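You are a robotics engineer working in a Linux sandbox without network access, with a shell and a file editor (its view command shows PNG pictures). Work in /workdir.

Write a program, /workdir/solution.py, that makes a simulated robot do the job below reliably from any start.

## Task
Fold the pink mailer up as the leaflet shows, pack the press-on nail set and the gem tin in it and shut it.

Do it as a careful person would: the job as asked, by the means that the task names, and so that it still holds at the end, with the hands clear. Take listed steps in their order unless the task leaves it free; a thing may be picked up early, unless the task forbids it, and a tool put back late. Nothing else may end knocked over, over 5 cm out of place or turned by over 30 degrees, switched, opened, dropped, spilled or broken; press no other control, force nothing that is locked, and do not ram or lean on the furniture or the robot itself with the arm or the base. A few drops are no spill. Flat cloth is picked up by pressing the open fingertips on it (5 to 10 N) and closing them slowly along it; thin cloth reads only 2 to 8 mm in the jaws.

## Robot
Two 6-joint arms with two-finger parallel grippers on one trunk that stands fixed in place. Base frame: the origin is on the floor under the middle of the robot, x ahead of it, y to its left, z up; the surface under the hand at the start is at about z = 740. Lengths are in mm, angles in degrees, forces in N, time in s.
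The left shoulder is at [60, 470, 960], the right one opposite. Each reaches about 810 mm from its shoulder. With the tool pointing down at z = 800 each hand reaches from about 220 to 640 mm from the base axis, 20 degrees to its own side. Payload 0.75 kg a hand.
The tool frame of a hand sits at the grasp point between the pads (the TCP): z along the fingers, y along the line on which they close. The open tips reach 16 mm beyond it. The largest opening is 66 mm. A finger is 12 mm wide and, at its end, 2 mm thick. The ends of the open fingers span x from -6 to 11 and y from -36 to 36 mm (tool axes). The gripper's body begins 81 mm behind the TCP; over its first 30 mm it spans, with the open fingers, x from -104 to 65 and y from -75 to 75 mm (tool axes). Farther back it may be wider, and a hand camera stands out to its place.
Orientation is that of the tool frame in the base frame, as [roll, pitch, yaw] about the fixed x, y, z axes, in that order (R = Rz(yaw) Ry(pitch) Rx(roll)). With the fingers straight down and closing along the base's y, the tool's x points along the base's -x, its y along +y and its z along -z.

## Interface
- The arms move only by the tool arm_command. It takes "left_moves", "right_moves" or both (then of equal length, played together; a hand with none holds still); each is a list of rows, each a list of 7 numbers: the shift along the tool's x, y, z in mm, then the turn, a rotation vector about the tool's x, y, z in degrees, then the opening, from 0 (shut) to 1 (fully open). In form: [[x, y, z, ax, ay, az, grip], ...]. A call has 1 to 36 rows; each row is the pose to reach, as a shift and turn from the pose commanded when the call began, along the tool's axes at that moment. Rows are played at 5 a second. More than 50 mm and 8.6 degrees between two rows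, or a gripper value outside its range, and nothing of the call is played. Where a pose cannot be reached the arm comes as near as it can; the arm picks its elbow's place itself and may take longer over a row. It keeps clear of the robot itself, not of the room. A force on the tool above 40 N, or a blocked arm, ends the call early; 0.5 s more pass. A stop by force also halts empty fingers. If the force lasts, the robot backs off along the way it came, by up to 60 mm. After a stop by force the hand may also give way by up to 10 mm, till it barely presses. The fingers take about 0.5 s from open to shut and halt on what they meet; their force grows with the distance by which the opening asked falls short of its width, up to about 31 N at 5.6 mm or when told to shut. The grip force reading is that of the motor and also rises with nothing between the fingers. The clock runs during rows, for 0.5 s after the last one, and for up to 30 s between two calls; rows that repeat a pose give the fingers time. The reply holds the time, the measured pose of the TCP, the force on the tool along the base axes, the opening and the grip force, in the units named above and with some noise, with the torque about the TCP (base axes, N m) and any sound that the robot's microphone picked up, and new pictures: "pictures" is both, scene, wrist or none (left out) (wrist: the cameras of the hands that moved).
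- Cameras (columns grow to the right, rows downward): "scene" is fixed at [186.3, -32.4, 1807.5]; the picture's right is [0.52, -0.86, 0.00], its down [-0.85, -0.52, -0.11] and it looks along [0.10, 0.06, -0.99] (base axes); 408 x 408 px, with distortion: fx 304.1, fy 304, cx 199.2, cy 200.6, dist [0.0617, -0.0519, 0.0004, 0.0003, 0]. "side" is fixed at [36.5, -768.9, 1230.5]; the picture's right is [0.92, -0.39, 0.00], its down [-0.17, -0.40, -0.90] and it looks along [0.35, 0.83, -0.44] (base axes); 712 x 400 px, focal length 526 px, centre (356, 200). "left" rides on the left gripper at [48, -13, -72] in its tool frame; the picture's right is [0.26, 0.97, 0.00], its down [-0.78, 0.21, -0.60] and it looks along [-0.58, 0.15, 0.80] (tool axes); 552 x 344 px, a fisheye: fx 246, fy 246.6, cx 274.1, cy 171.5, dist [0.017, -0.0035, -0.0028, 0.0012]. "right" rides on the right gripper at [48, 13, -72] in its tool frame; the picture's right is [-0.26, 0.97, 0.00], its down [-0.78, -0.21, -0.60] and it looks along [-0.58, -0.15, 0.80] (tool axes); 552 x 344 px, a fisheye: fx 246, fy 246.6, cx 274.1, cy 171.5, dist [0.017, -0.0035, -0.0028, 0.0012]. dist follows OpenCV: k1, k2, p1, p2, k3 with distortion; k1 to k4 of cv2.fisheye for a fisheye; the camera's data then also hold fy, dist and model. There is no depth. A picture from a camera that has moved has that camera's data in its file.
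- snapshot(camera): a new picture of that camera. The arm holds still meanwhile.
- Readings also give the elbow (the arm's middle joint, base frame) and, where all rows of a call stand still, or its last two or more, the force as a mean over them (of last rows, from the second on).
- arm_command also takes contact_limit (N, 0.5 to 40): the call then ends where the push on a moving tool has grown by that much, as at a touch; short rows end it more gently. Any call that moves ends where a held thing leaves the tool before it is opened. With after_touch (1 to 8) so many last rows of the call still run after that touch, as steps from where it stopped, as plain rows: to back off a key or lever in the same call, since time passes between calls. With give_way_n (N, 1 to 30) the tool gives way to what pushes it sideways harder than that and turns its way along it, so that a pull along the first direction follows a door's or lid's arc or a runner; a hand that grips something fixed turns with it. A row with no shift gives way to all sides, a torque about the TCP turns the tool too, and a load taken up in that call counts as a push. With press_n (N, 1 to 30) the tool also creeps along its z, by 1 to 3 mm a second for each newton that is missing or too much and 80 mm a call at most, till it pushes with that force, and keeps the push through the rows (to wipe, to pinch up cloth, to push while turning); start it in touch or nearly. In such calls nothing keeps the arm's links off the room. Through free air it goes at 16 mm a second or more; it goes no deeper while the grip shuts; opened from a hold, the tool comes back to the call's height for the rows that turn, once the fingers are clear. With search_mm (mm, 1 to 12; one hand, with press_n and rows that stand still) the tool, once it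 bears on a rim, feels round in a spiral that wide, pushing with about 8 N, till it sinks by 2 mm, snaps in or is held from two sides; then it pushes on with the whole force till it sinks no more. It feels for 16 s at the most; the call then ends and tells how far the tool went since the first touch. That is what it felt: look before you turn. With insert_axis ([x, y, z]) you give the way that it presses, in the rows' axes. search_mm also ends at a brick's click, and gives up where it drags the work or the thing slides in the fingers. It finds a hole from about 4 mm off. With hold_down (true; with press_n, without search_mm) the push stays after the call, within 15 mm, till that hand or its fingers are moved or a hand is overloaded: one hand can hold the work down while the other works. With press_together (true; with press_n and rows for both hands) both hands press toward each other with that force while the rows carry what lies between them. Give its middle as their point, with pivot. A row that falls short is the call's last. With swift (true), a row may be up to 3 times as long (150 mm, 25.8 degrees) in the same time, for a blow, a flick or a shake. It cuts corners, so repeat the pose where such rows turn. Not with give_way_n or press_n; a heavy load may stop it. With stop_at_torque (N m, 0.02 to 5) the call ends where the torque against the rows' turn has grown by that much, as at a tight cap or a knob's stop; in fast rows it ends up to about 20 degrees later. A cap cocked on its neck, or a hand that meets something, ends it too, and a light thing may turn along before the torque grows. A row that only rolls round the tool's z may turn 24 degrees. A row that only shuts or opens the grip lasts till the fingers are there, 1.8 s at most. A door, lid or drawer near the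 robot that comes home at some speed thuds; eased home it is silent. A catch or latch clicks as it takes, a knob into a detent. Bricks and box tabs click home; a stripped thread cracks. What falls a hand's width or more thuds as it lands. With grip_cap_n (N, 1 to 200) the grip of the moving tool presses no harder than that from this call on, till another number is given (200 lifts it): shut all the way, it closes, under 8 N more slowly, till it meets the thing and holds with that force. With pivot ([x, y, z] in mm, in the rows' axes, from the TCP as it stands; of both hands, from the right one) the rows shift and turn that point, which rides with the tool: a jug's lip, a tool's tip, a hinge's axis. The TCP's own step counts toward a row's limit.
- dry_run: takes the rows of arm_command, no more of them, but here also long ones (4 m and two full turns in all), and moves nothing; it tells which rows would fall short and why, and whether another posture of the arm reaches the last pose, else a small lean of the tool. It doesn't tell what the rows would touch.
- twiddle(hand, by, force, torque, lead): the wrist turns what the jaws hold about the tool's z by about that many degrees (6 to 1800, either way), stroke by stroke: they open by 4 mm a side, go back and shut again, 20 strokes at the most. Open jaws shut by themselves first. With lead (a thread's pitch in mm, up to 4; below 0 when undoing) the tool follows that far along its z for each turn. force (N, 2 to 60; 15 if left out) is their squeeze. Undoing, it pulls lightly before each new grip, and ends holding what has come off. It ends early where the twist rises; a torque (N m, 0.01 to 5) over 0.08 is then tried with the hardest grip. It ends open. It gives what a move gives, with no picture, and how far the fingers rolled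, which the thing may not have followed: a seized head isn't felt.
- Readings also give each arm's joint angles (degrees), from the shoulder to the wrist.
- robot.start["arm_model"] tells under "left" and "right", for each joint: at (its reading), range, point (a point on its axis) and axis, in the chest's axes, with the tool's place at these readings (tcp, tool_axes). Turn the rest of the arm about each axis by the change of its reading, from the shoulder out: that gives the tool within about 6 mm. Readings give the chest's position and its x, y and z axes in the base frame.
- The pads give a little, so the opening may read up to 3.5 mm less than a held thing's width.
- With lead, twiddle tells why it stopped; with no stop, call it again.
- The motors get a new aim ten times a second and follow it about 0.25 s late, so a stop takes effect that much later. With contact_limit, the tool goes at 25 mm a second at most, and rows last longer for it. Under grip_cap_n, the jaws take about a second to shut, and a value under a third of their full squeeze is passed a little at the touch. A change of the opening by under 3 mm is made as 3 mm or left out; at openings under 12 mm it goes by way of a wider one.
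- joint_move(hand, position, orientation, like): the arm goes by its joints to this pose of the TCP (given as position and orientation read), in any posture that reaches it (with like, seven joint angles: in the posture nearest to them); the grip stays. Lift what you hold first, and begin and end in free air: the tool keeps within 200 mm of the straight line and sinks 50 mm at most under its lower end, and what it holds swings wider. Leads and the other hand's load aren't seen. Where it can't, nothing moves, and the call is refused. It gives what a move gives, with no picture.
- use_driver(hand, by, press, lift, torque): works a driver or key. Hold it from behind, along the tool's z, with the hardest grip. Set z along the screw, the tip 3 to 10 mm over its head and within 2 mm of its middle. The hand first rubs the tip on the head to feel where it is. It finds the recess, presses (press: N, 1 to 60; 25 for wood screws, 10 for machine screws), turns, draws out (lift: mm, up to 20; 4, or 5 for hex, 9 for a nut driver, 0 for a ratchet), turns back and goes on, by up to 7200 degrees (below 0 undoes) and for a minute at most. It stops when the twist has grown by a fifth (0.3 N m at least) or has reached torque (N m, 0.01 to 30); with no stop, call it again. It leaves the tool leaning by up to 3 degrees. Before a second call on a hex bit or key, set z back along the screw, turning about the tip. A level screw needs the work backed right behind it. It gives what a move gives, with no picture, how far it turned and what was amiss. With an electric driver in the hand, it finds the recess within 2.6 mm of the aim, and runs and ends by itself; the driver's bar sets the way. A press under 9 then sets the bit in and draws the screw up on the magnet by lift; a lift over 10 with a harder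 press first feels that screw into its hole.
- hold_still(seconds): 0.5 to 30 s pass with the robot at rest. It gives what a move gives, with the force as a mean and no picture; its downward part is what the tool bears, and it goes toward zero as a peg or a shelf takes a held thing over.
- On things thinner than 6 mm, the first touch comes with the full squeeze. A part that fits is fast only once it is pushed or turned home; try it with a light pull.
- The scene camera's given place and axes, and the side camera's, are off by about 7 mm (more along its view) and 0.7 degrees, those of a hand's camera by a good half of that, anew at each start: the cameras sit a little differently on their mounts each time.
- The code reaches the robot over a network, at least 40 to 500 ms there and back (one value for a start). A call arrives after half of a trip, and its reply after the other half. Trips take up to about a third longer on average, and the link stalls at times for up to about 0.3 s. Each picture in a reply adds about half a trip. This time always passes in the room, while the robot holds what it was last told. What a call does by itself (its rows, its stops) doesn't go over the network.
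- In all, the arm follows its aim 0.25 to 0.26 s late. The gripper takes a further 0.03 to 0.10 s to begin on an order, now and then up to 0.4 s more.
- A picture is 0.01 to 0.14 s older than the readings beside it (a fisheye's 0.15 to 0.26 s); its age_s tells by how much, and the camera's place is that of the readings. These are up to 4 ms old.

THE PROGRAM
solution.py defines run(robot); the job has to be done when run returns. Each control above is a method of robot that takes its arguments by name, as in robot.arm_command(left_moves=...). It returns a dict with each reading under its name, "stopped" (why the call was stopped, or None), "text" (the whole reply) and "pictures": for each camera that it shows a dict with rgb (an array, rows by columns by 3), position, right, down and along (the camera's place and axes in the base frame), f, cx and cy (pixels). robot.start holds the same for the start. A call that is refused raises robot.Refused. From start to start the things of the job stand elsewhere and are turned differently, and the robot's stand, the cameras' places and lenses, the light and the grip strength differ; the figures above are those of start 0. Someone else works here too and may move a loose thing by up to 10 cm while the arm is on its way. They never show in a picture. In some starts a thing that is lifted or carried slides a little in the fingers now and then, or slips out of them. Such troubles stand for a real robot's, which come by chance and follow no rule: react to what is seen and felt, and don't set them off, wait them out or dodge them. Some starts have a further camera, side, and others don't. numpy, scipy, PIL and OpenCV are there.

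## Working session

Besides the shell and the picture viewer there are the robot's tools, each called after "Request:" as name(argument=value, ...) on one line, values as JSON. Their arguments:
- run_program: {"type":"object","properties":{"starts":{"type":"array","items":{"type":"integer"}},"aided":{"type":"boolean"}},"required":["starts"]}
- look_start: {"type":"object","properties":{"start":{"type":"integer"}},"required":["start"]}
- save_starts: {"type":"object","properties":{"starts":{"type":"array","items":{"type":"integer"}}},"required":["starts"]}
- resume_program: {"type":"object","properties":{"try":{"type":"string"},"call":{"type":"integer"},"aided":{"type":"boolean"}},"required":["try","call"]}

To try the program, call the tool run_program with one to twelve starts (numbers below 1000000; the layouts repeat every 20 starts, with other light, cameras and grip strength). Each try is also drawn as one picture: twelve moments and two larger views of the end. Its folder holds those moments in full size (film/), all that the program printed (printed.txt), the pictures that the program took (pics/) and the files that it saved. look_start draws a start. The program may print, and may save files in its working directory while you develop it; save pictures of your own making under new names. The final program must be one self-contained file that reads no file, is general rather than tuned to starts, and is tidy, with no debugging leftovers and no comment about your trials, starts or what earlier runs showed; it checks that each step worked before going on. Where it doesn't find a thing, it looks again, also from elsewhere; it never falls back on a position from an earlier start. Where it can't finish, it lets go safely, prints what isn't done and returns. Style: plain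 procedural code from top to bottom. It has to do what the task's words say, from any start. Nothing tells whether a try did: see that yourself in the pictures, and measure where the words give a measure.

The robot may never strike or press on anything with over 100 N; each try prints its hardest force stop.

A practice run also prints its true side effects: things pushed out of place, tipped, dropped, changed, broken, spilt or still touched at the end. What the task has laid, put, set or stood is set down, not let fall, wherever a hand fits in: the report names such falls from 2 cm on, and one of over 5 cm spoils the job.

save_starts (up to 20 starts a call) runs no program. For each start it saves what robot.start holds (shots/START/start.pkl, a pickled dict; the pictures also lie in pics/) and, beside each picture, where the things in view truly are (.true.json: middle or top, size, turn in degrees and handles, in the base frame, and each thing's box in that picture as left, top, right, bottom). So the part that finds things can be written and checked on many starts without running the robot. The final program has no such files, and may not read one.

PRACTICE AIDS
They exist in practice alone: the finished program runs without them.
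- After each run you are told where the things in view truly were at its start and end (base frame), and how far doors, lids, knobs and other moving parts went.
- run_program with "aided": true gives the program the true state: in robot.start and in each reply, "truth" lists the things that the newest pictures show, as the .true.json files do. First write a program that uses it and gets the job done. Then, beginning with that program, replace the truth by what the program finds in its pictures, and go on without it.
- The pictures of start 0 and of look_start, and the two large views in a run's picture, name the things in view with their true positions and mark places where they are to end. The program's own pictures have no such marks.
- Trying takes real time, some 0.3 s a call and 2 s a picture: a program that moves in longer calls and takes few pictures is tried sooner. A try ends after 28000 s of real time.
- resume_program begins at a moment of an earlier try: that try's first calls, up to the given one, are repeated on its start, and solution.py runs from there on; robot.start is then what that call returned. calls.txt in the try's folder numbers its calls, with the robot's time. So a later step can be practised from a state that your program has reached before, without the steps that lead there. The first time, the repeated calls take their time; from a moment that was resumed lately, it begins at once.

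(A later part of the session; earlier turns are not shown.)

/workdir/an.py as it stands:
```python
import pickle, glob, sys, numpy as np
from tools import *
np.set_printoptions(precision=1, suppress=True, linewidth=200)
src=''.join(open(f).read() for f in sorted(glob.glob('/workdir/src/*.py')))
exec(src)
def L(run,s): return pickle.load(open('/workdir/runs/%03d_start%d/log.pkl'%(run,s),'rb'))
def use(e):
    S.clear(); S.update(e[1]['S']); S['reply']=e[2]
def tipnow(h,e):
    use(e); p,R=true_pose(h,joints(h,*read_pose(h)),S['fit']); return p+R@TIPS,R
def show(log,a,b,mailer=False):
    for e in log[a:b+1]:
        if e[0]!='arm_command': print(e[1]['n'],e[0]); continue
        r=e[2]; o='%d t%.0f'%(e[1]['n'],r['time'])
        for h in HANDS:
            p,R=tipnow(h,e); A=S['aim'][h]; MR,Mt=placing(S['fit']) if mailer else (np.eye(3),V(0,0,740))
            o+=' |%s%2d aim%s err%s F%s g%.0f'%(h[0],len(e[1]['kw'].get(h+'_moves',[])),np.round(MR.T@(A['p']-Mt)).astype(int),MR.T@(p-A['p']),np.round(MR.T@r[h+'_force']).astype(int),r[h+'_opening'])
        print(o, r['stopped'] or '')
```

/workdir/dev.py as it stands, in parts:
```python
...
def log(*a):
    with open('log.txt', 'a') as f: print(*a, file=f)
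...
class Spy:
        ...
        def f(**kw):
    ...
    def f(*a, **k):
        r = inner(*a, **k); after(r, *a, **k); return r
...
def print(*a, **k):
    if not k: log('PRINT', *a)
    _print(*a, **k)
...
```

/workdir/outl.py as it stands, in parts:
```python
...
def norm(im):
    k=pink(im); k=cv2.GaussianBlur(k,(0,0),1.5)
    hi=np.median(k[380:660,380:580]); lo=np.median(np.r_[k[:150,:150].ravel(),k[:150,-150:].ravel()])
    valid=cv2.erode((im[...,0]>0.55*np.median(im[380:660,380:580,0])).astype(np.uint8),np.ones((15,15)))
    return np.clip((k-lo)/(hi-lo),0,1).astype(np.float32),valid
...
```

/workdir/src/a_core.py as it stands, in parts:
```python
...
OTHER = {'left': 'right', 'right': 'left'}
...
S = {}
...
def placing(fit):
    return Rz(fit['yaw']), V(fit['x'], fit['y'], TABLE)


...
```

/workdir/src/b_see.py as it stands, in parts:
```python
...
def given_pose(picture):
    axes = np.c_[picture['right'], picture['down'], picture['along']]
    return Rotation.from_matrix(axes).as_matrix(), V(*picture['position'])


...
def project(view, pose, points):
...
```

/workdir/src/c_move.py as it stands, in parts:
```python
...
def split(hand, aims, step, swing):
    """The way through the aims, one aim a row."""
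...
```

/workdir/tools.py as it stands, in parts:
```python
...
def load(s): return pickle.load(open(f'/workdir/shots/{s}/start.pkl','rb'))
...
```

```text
truly, parts that move: pink mailer right inner wall turns from 90 (shut) to 0 (open) degrees: -0 at the start, -0 to 109.6 on the way, 85.1 at the end; pink mailer right wall top turns from 90 (shut) to 0 (open) degrees: -0 at the start, -0.1 to 98.9 on the way, 94.2 at the end; pink mailer right outer wall turns from 90 (shut) to 0 (open) degrees: -0 at the start, -0.1 to 90.7 on the way, 89.6 at the end; pink mailer right back ear turns from 90 (shut) to 0 (open) degrees: 0 at the start, -66.9 to 172 on the way, 89.7 at the end; pink mailer right front ear turns from 90 (shut) to 0 (open) degrees: -0 at the start, -74.8 to 172 on the way, 89.7 at the end; pink mailer right lid wing turns from 90 (shut) to 0 (open) degrees: 0 at the start, -0.7 to 154.6 on the way, 91.1 at the end; pink mailer left inner wall turns from 90 (shut) to 0 (open) degrees: -0 at the start, -1.6 to 93 on the way, 85.3 at the end; pink mailer left front ear turns from 90 (shut) to 0 (open) degrees: -0 at the start, -74.8 to 172 on the way, 89.8 at the end
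The mailer is folded, packed and shut.

start 35: the program ran to its end; ended at 1480 s after 523 calls; force stops 0; side effects: none; picture: runs/109_start35/film.png
truly, at the start (base frame, mm): pink mailer middle [355.0, -55.0, 741.0], turned -87.0 degrees; press-on nail set middle [301.0, -394.0, 748.0], turned -100.0 degrees; pink mailer inside top [359.0, -55.0, 743.0], turned -87.0 degrees; gem tin middle [324.0, 247.0, 748.0], turned -60.0 degrees; pink mailer left outer wall middle [349.0, 63.0, 741.0], turned to -0.0 degrees (shut 90.0, open 0.0); pink mailer left wall top middle [347.0, 96.0, 741.0], turned to -0.0 degrees (shut 90.0, open 0.0); pink mailer left inner wall middle [345.0, 128.0, 741.0], turned to -0.0 degrees (shut 90.0, open 0.0); pink mailer right inner wall middle [364.0, -237.0, 741.0], turned to -0.0 degrees (shut 90.0, open 0.0); pink mailer left front ear middle [270.0, 48.0, 741.0], turned to -0.0 degrees (shut 90.0, open 0.0); pink mailer left back ear middle [429.0, 56.0, 741.0], turned to 0.0 degrees (shut 90.0, open 0.0); pink mailer right wall top middle [362.0, -206.0, 741.0], turned to -0.0 degrees (shut 90.0, open 0.0); pink mailer front wall middle [274.0, -59.0, 741.0], turned to 0.0 degrees (shut 90.0, open 0.0); pink mailer right outer wall middle [361.0, -173.0, 741.0], turned to -0.0 degrees (shut 90.0, open 0.0); pink mailer back wall middle [436.0, -51.0, 741.0], turned to -0.0 degrees (shut 90.0, open 0.0); pink mailer right back ear middle [440.0, -158.0, 741.0], turned to 0.0 degrees (shut 90.0, open 0.0); pink mailer left lid wing middle [510.0, 52.0, 741.0], turned to 0.0 degrees (shut 90.0, open 0.0)
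truly, at the end (base frame, mm): pink mailer middle [390.0, -4.0, 741.0], turned -86.0 degrees; press-on nail set middle [397.0, -43.0, 751.0], turned 6.0 degrees; pink mailer inside top [394.0, -4.0, 743.0], turned -86.0 degrees; gem tin middle [389.0, 31.0, 752.0], turned -100.0 degrees; purple towel middle [618.0, 464.0, 763.0], its own corners [[540.0, 528.0, 743.0], [612.0, 411.0, 742.0], [729.0, 407.0, 743.0], [584.0, 546.0, 751.0]], 25% lying open; pink mailer right wall top middle [397.0, -89.0, 800.0], turned to 94.0 degrees (shut 90.0, open 0.0); pink mailer left wall top middle [384.0, 81.0, 800.0], turned to 94.1 degrees (shut 90.0, open 0.0); pink mailer right outer wall middle [397.0, -92.0, 771.0], turned to 89.6 degrees (shut 90.0, open 0.0); pink mailer right front ear middle [368.0, -91.0, 770.0], turned to 89.4 degrees (shut 90.0, open 0.0); pink mailer left outer wall middle [384.0, 84.0, 771.0], turned to 89.6 degrees (shut 90.0, open 0.0); pink mailer left back ear middle [412.0, 83.0, 769.0], turned to 90.0 degrees (shut 90.0, open 0.0); pink mailer right inner wall middle [397.0, -85.0, 771.0], turned to 85.3 degrees (shut 90.0, open 0.0); pink mailer right back ear middle [425.0, -87.0, 769.0], turned to 89.5 degrees (shut 90.0, open 0.0); pink mailer right lid wing middle [397.0, -80.0, 777.0], turned to 90.8 degrees (shut 90.0, open 0.0); pink mailer left inner wall middle [384.0, 77.0, 771.0], turned to 85.2 degrees (shut 90.0, open 0.0); pink mailer left lid wing middle [386.0, 73.0, 777.0], turned to 89.0 degrees (shut 90.0, open 0.0)
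truly, parts that move: pink mailer left outer wall turns from 90 (shut) to 0 (open) degrees: -0 at the start, -0 to 90.7 on the way, 89.6 at the end; pink mailer left wall top turns from 90 (shut) to 0 (open) degrees: -0 at the start, -0 to 98.8 on the way, 94.1 at the end; pink mailer left inner wall turns from 90 (shut) to 0 (open) degrees: -0 at the start, -0.5 to 110 on the way, 85.2 at the end; pink mailer right inner wall turns from 90 (shut) to 0 (open) degrees: -0 at the start, -0.1 to 109.3 on the way, 85.3 at the end; pink mailer left front ear turns from 90 (shut) to 0 (open) degrees: -0 at the start, -45.9 to 172 on the way, 90 at the end; pink mailer left back ear turns from 90 (shut) to 0 (open) degrees: 0 at the start, -60.8 to 172 on the way, 90 at the end; pink mailer right wall top turns from 90 (shut) to 0 (open) degrees: -0 at the start, -0.1 to 97.7 on the way, 94 at the end; pink mailer front wall turns from 90 (shut) to 0 (open) degrees: 0 at the start, 0 to 151.2 on the way, 89.3 at the end
The mailer is folded, packed and shut.
```

```bash
cd /workdir; ./ov 109 | grep -v "^    " | sed -E 's/=> The mailer is folded, packed and shut./OK/' | cut -c1-330; echo; awk '/## raise_back/{f=1} f' runs/109_start32/log.txt | cut -c1-170 | sed -E 's/ (lbe|rbe|lfe|rfe)=(9[0-9]|10[0-9])\/(99|10[0-9])//g' | head -50
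```

```text
109_start21 lay_o@0 creasl@98 rfronr@131 rbackl@152 drag@184 earsl@191 earsr@219 sidel@247 sider@317 packn@362 packg@389 tuckr@422 wingl@450 wingr@470 shutr@490 OK
109_start23 lay_o@0 creasl@91 rfronr@124 rbackl@145 drag@177 earsl@184 earsr@212 sidel@240 sider@314 packn@359 packg@412 tuckr@445 wingl@465 wingr@491 shutr@511 OK
109_start26 lay_o@0 creasr@112 rfronl@145 rbackr@192 drag@231 earsl@238 earsr@266 sidel@294 sider@364 packn@409 packg@437 tuckr@460 wingl@480 wingr@500 shutr@520 OK
109_start27 lay_o@0 creasl@102 rfronr@135 rbackl@169 drag@201 earsl@208 earsr@236 sidel@264 sider@334 packn@379 packg@407 tuckr@430 wingl@450 wingr@476 shutr@496 OK
109_start29 lay_o@0 creasl@95 rfronr@128 rbackl@188 drag@220 earsl@227 earsr@255 sidel@283 sider@353 packn@398 packg@445 tuckr@474 wingl@493 wingr@513 shutr@533 OK
109_start30 lay_o@0 creasl@95 rfronr@128 rbackl@183 drag@215 earsl@222 earsr@250 sidel@278 sider@348 packn@393 packg@416 tuckr@439 wingl@459 wingr@485 shutr@505 OK
109_start31 lay_o@0 creasr@97 rfronl@130 rbackr@178 drag@210 earsl@217 earsr@245 sidel@273 sider@347 packn@392 packg@416 tuckr@445 wingl@465 wingr@485 shutr@505 OK
109_start32 lay_o@0 creasl@98 rfronr@131 rbackl@183 drag@215 earsl@222 earsr@250 sidel@278 [373 (left hand): the force at 40 N ] [410 (left hand): the force at 40 N ] [449 (left hand): the force at 43 N ] [502 (left hand): the force at 40 N ] => The job is not finished: the hands keep being stopped (stopped in row 7 (left hand):
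109_start34 lay_o@0 creasl@97 rfronr@130 rbackl@151 drag@183 earsl@190 earsr@218 sidel@246 sider@316 packn@361 packg@384 tuckr@407 wingl@427 wingr@447 shutr@467 OK
109_start35 lay_o@0 creasl@89 rfronr@122 rbackl@171 drag@203 earsl@210 earsr@238 sidel@266 sider@350 packn@395 packg@418 tuckr@441 wingl@460 wingr@480 shutr@500 OK
109_start42 lay_o@0 creasr@120 rfronl@169 rbackr@200 drag@232 earsl@239 earsr@267 sidel@295 sider@369 packn@414 packg@441 tuckr@464 wingl@484 wingr@504 shutr@530 OK
109_start56 lay_o@0 creasl@99 rfronr@132 rbackl@153 drag@185 earsl@192 earsr@220 sidel@248 sider@318 packn@363 packg@399 tuckr@422 wingl@441 wingr@461 shutr@481 OK

183 ## raise_back left t=534
188 see sl (397 12 10)e(-4.1 2.3 -0.3) lfe=-2/-12 d0.02
195 see sl (394 12 10)e(-4.6 2.3 -0.5) b=42/41 l=2/4 lfe=-3/-12 d0.01
202 see sl (394 12 9)e(-5.2 2.4 -0.5) lfe=-5/-12 d0.01
214 see sl (393 12 9)e(-5.2 1.9 -1.2) f=60/59 b=101/100 l=-4/5 lfe=-8/-4 lbe=-40/-43 rbe=-30/-43 d0.05
215 ## drag (6, 10, 2) t=624
222 see slr (395 -3 2)e(-2.8 2.2 -0.5) l=-1/5 rfe=-12/-8 d0.01
222 ## fold_ears left t=639
227 see sl (398 15 2)e(-3.7 2.2 -1.5) l=1/4 lfe=-13/-8 rfe=-13/-8 d0.01
237 see sl (395 14 2)e(-6.9 1.5 -1.7) b=88/88 rfe=-12/-8 d0.01
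245 see sl (396 14 2)e(-6.0 1.1 -2.2) f=61/59 rfe=-14/-8 rbe=-40/-43 d0.06
250 see slr (399 16 3)e(-3.8 2.3 -0.5) rfe=-13/-8 d0.01
250 ## fold_ears right t=727
255 see sr (400 14 4)e(-4.0 2.3 -0.2) lfe=99/95 d0.00
265 see sr (400 14 4)e(-4.0 2.3 -0.2) b=75/76 lfe=100/95 d0.00
273 see sr (401 14 4)e(-4.2 1.5 -0.2) f=66/66 lfe=100/95 d0.05
278 see slr (401 15 4)e(-4.2 2.7 -0.3) lfe=99/93 d0.01
278 ## fold_side left t=819
283 see sl (401 16 4)e(-4.4 3.6 -0.3) lfe=99/93 d0.02
290 see sl (401 16 4)e(-4.3 3.8 -0.4) b=89/89 l=4/4 lfe=99/93 d0.02
297 see sl (401 16 4)e(-4.1 4.1 -0.4) b=88/88 l=4/4 lfe=99/93 d0.01
302 see sl (397 17 5)e(-4.9 3.1 0.0) f=75/76 lfe=99/93 d0.02
309 see sl (397 16 5)e(-4.6 2.3 -0.7) lfe=99/93 d0.02
319 see sl (397 16 6)e(-5.0 3.3 -0.4) lfe=99/93 low=-1/0 lwt=0/-0 liw=0/-0 d0.02
329 see sl (397 16 6)e(-4.0 2.8 -0.4) lfe=99/93 low=-1/1 lwt=2/1 liw=2/-1 d0.01
339 see sl (397 15 6)e(-4.2 2.5 0.1) lfe=99/93 low=33/39 lwt=8/10 liw=8/1 d0.02
345 see sl (398 16 6)e(-4.4 3.3 -0.1) lfe=99/93 low=32/39 lwt=8/5 liw=8/1 d0.02
369 see sl (399 17 6)e(-4.3 2.4 -0.8) lfe=99/89 lbe=96/90 low=48/52 lwt=51/36 liw=51/72 d0.01
373 STOP stopped in row 9 (left hand): the force on the tool passed its limit at 40 N (the readings are from after the 
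389 see slr (398 2 7)e(-3.6 2.8 0.0) lfe=99/94 low=48/52 lwt=52/30 liw=52/72 d0.01
394 see sl (398 3 7)e(-4.9 4.1 -0.2) lfe=99/94 lwt=51/30 liw=51/72 d0.01
399 see sl (397 4 7)e(-4.4 4.1 -0.9) f=75/76 lfe=99/94 lwt=49/29 liw=49/71 d0.01
406 see sl (398 3 7)e(-4.1 3.4 -0.8) lfe=99/94 low=48/52 lwt=50/29 liw=50/71 d0.02
410 STOP stopped in row 9 (left hand): the force on the tool passed its limit at 40 N (the readings are from after the 
426 see slr (397 -17 9)e(-4.5 2.4 -0.6) low=48/52 lwt=52/29 liw=52/72 d0.01
431 see sl (398 -15 9)e(-4.2 3.8 -1.0) lwt=50/29 liw=50/72 d0.01
436 see sl (394 -15 10)e(-4.7 4.3 -0.7) f=75/76 lwt=49/29 liw=49/72 d0.01
443 see sl (395 -16 10)e(-4.2 2.9 -0.7) low=49/52 lwt=48/29 liw=48/72 d0.02
449 STOP stopped in row 7 (left hand): the force on the tool passed its limit at 43 N (the readings are from after the 
465 see slr (394 -33 12)e(-4.0 1.9 0.3) low=47/53 lwt=46/16 liw=46/72 rfe=110/99 d0.01
470 see sl (394 -32 12)e(-4.7 2.9 0.1) low=48/53 lwt=45/16 liw=45/72 rfe=111/99 d0.01
477 see sl (394 -30 11)e(-5.2 4.9 -0.7) b=92/88 l=-1/3 lwt=45/16 liw=45/72 rfe=110/99 d0.01
484 see sl (394 -30 11)e(-5.3 5.3 -0.7) b=91/88 l=-2/3 lwt=45/16 liw=45/72 rfe=110/99 d0.02
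489 see sl (390 -30 13)e(-4.9 5.5 -1.3) f=76/76 b=91/88 l=-1/3 lwt=45/16 liw=45/72 d0.01
496 see sl (390 -32 13)e(-4.8 3.3 -1.4) l=-0/3 low=48/52 lwt=45/16 liw=45/72 d0.02
502 STOP stopped in row 7 (left hand): the force on the tool passed its limit at 40 N (the readings are from after the 
518 see slr (391 -46 15)e(-4.4 1.9 -0.5) low=48/53 lwt=46/16 liw=46/72 rfe=110/99 d0.01
PRINT The job is not finished: the hands keep being stopped (stopped in row 7 (left hand): the force on the tool passed its limit at 40 N (the readings are from after the
```

```bash
cd /workdir && cat > fr.py <<'E'
import pickle,glob,re,sys,numpy as np
for d in sorted(sum((glob.glob('runs/%s_start*'%r) for r in sys.argv[1:]),[])):
    l=pickle.load(open(d+'/log.pkl','rb')); M={}
    for t,n,_ in pickle.load(open(d+'/marks.pkl','rb')): M.setdefault(t.split()[0]+(t.split()[1][0] if 'side' in t or 'ears' in t else ''),n)
    def ser(name,a,b):
        return [t['now'] for e in l[a:b+1] for t in e[2].get('truth') or [] if t['name']=='pink mailer '+name]
    f1=ser('front wall',M['raise_front'],M['raise_back']); f2=ser('front wall',M['raise_back'],M['drag']); b2=ser('back wall',M['raise_back'],M['drag']); f3=ser('front wall',M['fold_sidel'],M['fold_sidel']+26); l2=ser('lid',M['raise_back'],M['drag'])
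    print(d[5:].replace('_start',' '),'front max %.0f rest %.0f n=%d| back max %.0f rest %.0f lid min %.0f| front min %.0f max %.0f rest %.0f| squared %.0f'%(max(f1),f1[-1],M['raise_back']-M['raise_front'],max(b2),b2[-1],min(l2),min(f2),max(f2),f2[-1],f3[-1]))
E
python fr.py 105 109; awk '/## raise_front/{f=1} /## raise_back/{f=0} f' runs/109_start32/log.txt | cut -c1-150
```

```text
105 16 front max 152 rest 91 n=42| back max 159 rest 97 lid min -12| front min 76 max 91 rest 76| squared 88
105 20 front max 150 rest 90 n=55| back max 160 rest 97 lid min -11| front min 73 max 90 rest 74| squared 88
105 22 front max 148 rest 88 n=19| back max 159 rest 96 lid min -6| front min 69 max 88 rest 71| squared 88
105 24 front max 154 rest 92 n=62| back max 159 rest 97 lid min -12| front min 77 max 92 rest 77| squared 88
105 25 front max 151 rest 90 n=54| back max 160 rest 97 lid min -11| front min 74 max 90 rest 75| squared 89
105 28 front max 151 rest 90 n=46| back max 159 rest 96 lid min -10| front min 75 max 90 rest 75| squared 88
105 33 front max 160 rest 96 n=21| back max 159 rest 96 lid min -14| front min 80 max 96 rest 80| squared 88
105 37 front max 146 rest 87 n=18| back max 160 rest 98 lid min -0| front min 49 max 87 rest 70| squared 87
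109 21 front max 156 rest 93 n=21| back max 159 rest 96 lid min -13| front min 79 max 93 rest 79| squared 88
109 23 front max 156 rest 93 n=21| back max 160 rest 97 lid min -14| front min 78 max 93 rest 79| squared 88
109 26 front max 151 rest 90 n=47| back max 157 rest 94 lid min -6| front min 75 max 90 rest 75| squared 88
109 27 front max 155 rest 92 n=34| back max 160 rest 97 lid min -14| front min 78 max 92 rest 78| squared 88
109 29 front max 149 rest 89 n=60| back max 160 rest 98 lid min -11| front min 72 max 89 rest 73| squared 88
109 30 front max 152 rest 91 n=55| back max 160 rest 97 lid min -12| front min 76 max 91 rest 76| squared 88
109 31 front max 148 rest 88 n=48| back max 160 rest 97 lid min -9| front min 69 max 88 rest 71| squared 87
109 32 front max 146 rest 87 n=52| back max 162 rest 100 lid min -0| front min 59 max 87 rest 59| squared 76
109 34 front max 160 rest 96 n=21| back max 159 rest 96 lid min -14| front min 80 max 96 rest 81| squared 87
109 35 front max 151 rest 90 n=49| back max 157 rest 95 lid min -7| front min 75 max 90 rest 75| squared 88
109 42 front max 156 rest 93 n=31| back max 157 rest 95 lid min -10| front min 79 max 93 rest 79| squared 88
109 56 front max 155 rest 93 n=21| back max 159 rest 97 lid min -13| front min 78 max 93 rest 79| squared 88
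131 ## raise_front right t=348
136 see sr (392 9 5)e(-4.8 1.3 0.2) d0.01
150 see sr (395 12 8)e(-4.5 1.8 -0.1) f=85/85 lfe=-12/-4 rfe=-3/-4 d0.00
162 see sr (396 12 8)e(-3.2 1.8 0.5) f=86/86 lfe=-3/-8 rfe=-8/-8 d0.01
171 see sr (396 12 9)e(-3.8 2.3 0.1) f=86/86 lfe=-2/-8 rfe=-8/-8 d0.01
182 see sr (398 13 10)e(-3.5 1.6 -0.4) f=87/87 lfe=-4/-12 rfe=-11/-12 d0.01
```

```bash
cd /workdir && python - <<'E'
from an import *
def rows(l,a,b,h):
    for e in l[a:b+1]:
        r=e[2]; T={t['name']:t for t in r.get('truth') or []}; f=T.get('pink mailer front wall'); m=T.get('pink mailer')
        if e[0]=='snapshot': continue
        p,R=tipnow(h,e); A=S['aim'][h]; MR,Mt=placing(S['fit']); o=OTHER[h]; p2,_=tipnow(o,e)
        print(e[1]['n'],e[0][:4],'aim',np.round(MR.T@(A['p']-Mt)).astype(int),'e',np.round(MR.T@(p-A['p'])).astype(int),'F',np.round(MR.T@r[h+'_force']).astype(int),'| hold e',np.round(MR.T@(p2-S['aim'][o]['p'])).astype(int),np.round(MR.T@r[o+'_force']).astype(int),'| f',f and f['now'],m and (m['centre'],m['tilt']))
rows(L(109,32),137,180,'right'); print(); rows(L(109,34),136,149,'right')
E
```

```text
137 arm_ aim [-91 -30  10] e [-1  1 37] F [2 2 3] | hold e [ 0  1 -1] [-2  2 24] | f 11.7 ([397.0, 8.0, 741.0], 0)
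138 arm_ aim [-91 -30  10] e [-1  2  5] F [2 0 3] | hold e [ 0  1 -1] [-1  3 25] | f 11.7 ([397.0, 8.0, 741.0], 0)
139 arm_ aim [  7 -45  33] e [-15   4  14] F [-9 -4  5] | hold e [ 0  1 -1] [ 3 -2 24] | f 120.1 ([397.0, 8.0, 741.0], 0)
140 arm_ aim [  7 -45  33] e [-7  6 10] F [-16 -11  16] | hold e [ 1  2 -1] [ 7 -4 20] | f 128.9 ([397.0, 9.0, 741.0], 0)
141 arm_ aim [  9 -45  31] e [-6  7 10] F [-15  -9  15] | hold e [ 1  3 -1] [ 6 -1 22] | f 132.1 ([398.0, 10.0, 741.0], 0)
142 arm_ aim [ 11 -45  30] e [-5  7  9] F [-13  -6  17] | hold e [ 1  3 -1] [ 4  0 25] | f 135.8 ([398.0, 10.0, 741.0], 0)
143 arm_ aim [ 12 -45  27] e [-3  7  8] F [-12  -6  17] | hold e [ 1  3 -1] [ 3  2 26] | f 141.4 ([399.0, 10.0, 741.0], 0)
144 arm_ aim [ 14 -45  25] e [-4  7 10] F [-13  -7  21] | hold e [ 2  4 -1] [ 4  1 24] | f 141.4 ([399.0, 10.0, 741.0], 0)
145 arm_ aim [ 15 -45  23] e [-5  7 12] F [-14  -9  26] | hold e [ 2  4 -1] [ 0  5 25] | f 141.4 ([399.0, 10.0, 741.0], 0)
146 hold aim [ 15 -45  23] e [-4  7 12] F [-13  -8  23] | hold e [ 2  3 -2] [ 1  4 26] | f 142.1 ([399.0, 10.0, 741.0], 0)
147 arm_ aim [-50 -35 100] e [-3 -3 -1] F [ 0  1 -5] | hold e [ 2  3 -1] [-1  5 28] | f 84.7 ([399.0, 10.0, 741.0], 0)
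148 arm_ aim [   0 -240  135] e [-3  1  0] F [ 8  4 -2] | hold e [ 2  3 -1] [-1  4 26] | f 84.7 ([399.0, 10.0, 741.0], 0)
151 arm_ aim [-46 -38  52] e [1 1 2] F [2 1 4] | hold e [ 2  3 -1] [-1  4 26] | f 84.7 ([399.0, 10.0, 741.0], 0)
152 arm_ aim [  7 -45  33] e [-4  4  6] F [-12  -6   9] | hold e [ 2  3 -1] [ 1  1 24] | f 136.3 ([399.0, 10.0, 741.0], 0)
153 arm_ aim [  9 -45  31] e [-4  6  5] F [-11  -5   9] | hold e [ 2  3 -1] [ 2  1 24] | f 140.3 ([399.0, 10.0, 741.0], 0)
154 arm_ aim [ 11 -45  30] e [-5  7  6] F [-14  -7  14] | hold e [ 2  3 -1] [ 4 -1 24] | f 141.9 ([399.0, 10.0, 741.0], 0)
155 arm_ aim [ 12 -45  27] e [-6  7  8] F [-15  -7  19] | hold e [ 2  3 -1] [ 1  4 26] | f 142.0 ([399.0, 10.0, 741.0], 0)
156 arm_ aim [ 14 -45  25] e [-7  7 10] F [-14  -8  23] | hold e [ 2  3 -1] [ 3  3 24] | f 142.1 ([399.0, 10.0, 741.0], 0)
157 arm_ aim [ 15 -45  23] e [-7  7 12] F [-19 -13  25] | hold e [ 2  4 -1] [-1  6 25] | f 142.7 ([399.0, 10.0, 741.0], 0)
158 hold aim [ 15 -45  23] e [-7 15 12] F [-11  -3  19] | hold e [ 2  3 -1] [ 3  2 26] | f 143.4 ([399.0, 10.0, 741.0], 0)
159 arm_ aim [-50 -35 100] e [ 0 -2 -1] F [ 0 -2 -6] | hold e [ 2  3 -1] [ 1  3 27] | f 85.5 ([399.0, 10.0, 741.0], 0)
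160 arm_ aim [   0 -240  135] e [-4  0 -1] F [ 5  3 -2] | hold e [ 2  3 -1] [ 0  3 27] | f 85.5 ([399.0, 10.0, 741.0], 0)
163 arm_ aim [-46 -38  52] e [-2  0  3] F [0 1 3] | hold e [ 2  3 -1] [ 0  3 27] | f 85.5 ([399.0, 10.0, 741.0], 0)
164 arm_ aim [  7 -45  33] e [-2  1  4] F [-11  -7   6] | hold e [ 2  3 -1] [ 1  3 24] | f 141.4 ([399.0, 10.0, 741.0], 0)
165 arm_ aim [  9 -45  31] e [-3  1  4] F [-15 -11  14] | hold e [ 2  3 -1] [ 4 -1 24] | f 142.5 ([400.0, 10.0, 741.0], 0)
166 arm_ aim [ 11 -45  30] e [-5  2  6] F [-20 -13  19] | hold e [ 3  3 -1] [ 8 -3 23] | f 142.7 ([400.0, 10.0, 741.0], 0)
167 hold aim [ 11 -45  30] e [-3  2  5] F [-12  -7  17] | hold e [ 3  4 -1] [ 5 -2 23] | f 143.4 ([400.0, 10.0, 741.0], 0)
168 arm_ aim [-50 -35 100] e [-1 -2 -2] F [ 0  0 -6] | hold e [ 3  4 -1] [ 0  3 27] | f 85.5 ([400.0, 10.0, 741.0], 0)
169 arm_ aim [   0 -240  135] e [-4  2 -2] F [ 5  3 -3] | hold e [ 2  4 -1] [-1  3 27] | f 85.5 ([400.0, 10.0, 741.0], 0)
172 arm_ aim [-46 -38  52] e [-1  1  3] F [2 1 3] | hold e [ 3  4 -1] [ 0  2 26] | f 85.5 ([400.0, 10.0, 741.0], 0)
173 arm_ aim [  7 -45  33] e [-2  1  3] F [-12  -7   7] | hold e [ 3  4 -1] [ 2  1 23] | f 141.2 ([400.0, 10.0, 741.0], 0)
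174 arm_ aim [  9 -45  31] e [-3  1  3] F [-13  -6  10] | hold e [ 3  4 -1] [-3  6 26] | f 143.3 ([400.0, 10.0, 741.0], 0)
175 arm_ aim [ 11 -45  30] e [-5  3  4] F [-16  -9  14] | hold e [ 3  4 -1] [ 1  2 26] | f 143.7 ([400.0, 10.0, 741.0], 0)
176 arm_ aim [ 12 -45  27] e [-5  3  6] F [-18 -12  19] | hold e [ 3  4 -1] [ 1  3 25] | f 144.0 ([400.0, 10.0, 741.0], 0)
177 arm_ aim [ 14 -45  25] e [-6  3  8] F [-18 -11  22] | hold e [ 3  4 -1] [-1  6 26] | f 144.3 ([400.0, 10.0, 741.0], 0)
178 hold aim [ 14 -45  25] e [-5  4  8] F [-15  -8  20] | hold e [ 3  4 -1] [ 1  5 27] | f 145.5 ([401.0, 11.0, 741.0], 0)
179 arm_ aim [-50 -35 100] e [-2  0 -3] F [ 0  1 -5] | hold e [ 3  4 -1] [-2  5 27] | f 86.8 ([401.0, 11.0, 741.0], 0)
180 arm_ aim [   0 -240  135] e [-5  2 -2] F [10  4 -2] | hold e [ 3  4 -1] [-2  5 27] | f 86.8 ([401.0, 11.0, 741.0], 0)

136 arm_ aim [-91 -30  10] e [ 0  1 34] F [2 2 2] | hold e [ 0  2 -2] [ 0  0 22] | f 11.5 ([401.0, 12.0, 741.0], 0)
137 arm_ aim [-91 -30  10] e [0 1 1] F [1 1 2] | hold e [ 0  2 -2] [ 0  0 22] | f 11.5 ([401.0, 12.0, 741.0], 0)
138 arm_ aim [  7 -45  33] e [-14   3  12] F [-10  -5   5] | hold e [ 0  2 -2] [ 0  1 22] | f 122.3 ([401.0, 12.0, 741.0], 0)
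139 arm_ aim [  7 -45  33] e [-3  3  4] F [-12  -6  10] | hold e [ 0  2 -2] [ 4 -2 22] | f 138.4 ([401.0, 12.0, 741.0], 0)
140 arm_ aim [  9 -45  31] e [-3  3  3] F [-12  -5   9] | hold e [ 0  2 -2] [ 5 -2 23] | f 141.9 ([401.0, 12.0, 741.0], 0)
141 arm_ aim [ 11 -45  30] e [-4  3  3] F [-12  -6  13] | hold e [ 0  2 -2] [ 4 -2 22] | f 144.7 ([401.0, 12.0, 741.0], 0)
142 arm_ aim [ 12 -45  27] e [-4  3  3] F [-14  -7  14] | hold e [ 0  2 -2] [ 5 -1 23] | f 147.7 ([401.0, 12.0, 741.0], 0)
143 arm_ aim [ 14 -45  25] e [-3  3  3] F [-12  -7  14] | hold e [ 0  2 -2] [ 4 -3 22] | f 150.9 ([401.0, 12.0, 741.0], 0)
144 arm_ aim [ 15 -45  23] e [-2  3  1] F [-9 -3 12] | hold e [ 0  2 -2] [ 4 -3 23] | f 157.5 ([401.0, 12.0, 741.0], 0)
145 arm_ aim [ 15 -45  20] e [-2  3  2] F [-10  -5  13] | hold e [ 0  2 -2] [ 3 -1 20] | f 159.4 ([401.0, 12.0, 741.0], 0)
146 hold aim [ 15 -45  20] e [-2  3  1] F [-7 -2 12] | hold e [ 0  2 -2] [ 4 -3 21] | f 159.9 ([401.0, 12.0, 741.0], 0)
147 arm_ aim [-50 -35 100] e [-1 -2 -3] F [ 1  1 -5] | hold e [ 0  2 -2] [ 3 -3 23] | f 95.8 ([401.0, 12.0, 741.0], 0)
148 arm_ aim [   0 -240  135] e [-3  1 -1] F [11  4 -2] | hold e [ 0  2 -2] [ 2 -1 22] | f 95.8 ([401.0, 12.0, 741.0], 0)
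```

```bash
cd /workdir && python - <<'E'
import pickle,cv2,numpy as np
from an import *
l=L(109,34); best=None
v=[(e,c,p) for e in l[:98] for c,p in (e[2].get('pictures') or {}).items() if c in('left','right','side')]
T=[t for e in l for t in e[2].get('truth') or [] if 'leaflet' in t['name']][0]; c0=np.array(T['centre']); print(T['centre'],T.get('size'),T.get('yaw'))
def sc(x):
    d=c0-np.array(x[2]['position']); return d@np.array(x[2]['along'])/np.linalg.norm(d)
v.sort(key=sc,reverse=True); print([(x[0][1]['n'],x[1],round(sc(x),2)) for x in v[:4]])
s=l[0][2]['pictures']['scene']; view=dict(s)
px=project(view,given_pose(s),c0[None])[0].astype(int); im=s['rgb'][max(0,px[1]-62):px[1]+62,max(0,px[0]-85):px[0]+85]
cv2.imwrite('t.png',cv2.resize(im,None,fx=6,fy=6,interpolation=cv2.INTER_CUBIC)[...,::-1])
E
ls *.png | head -30
```

```text
t.png
t_a.pngTraceback (most recent call last):
  File "<stdin>", line 5, in <module>
IndexError: list index out of range
```

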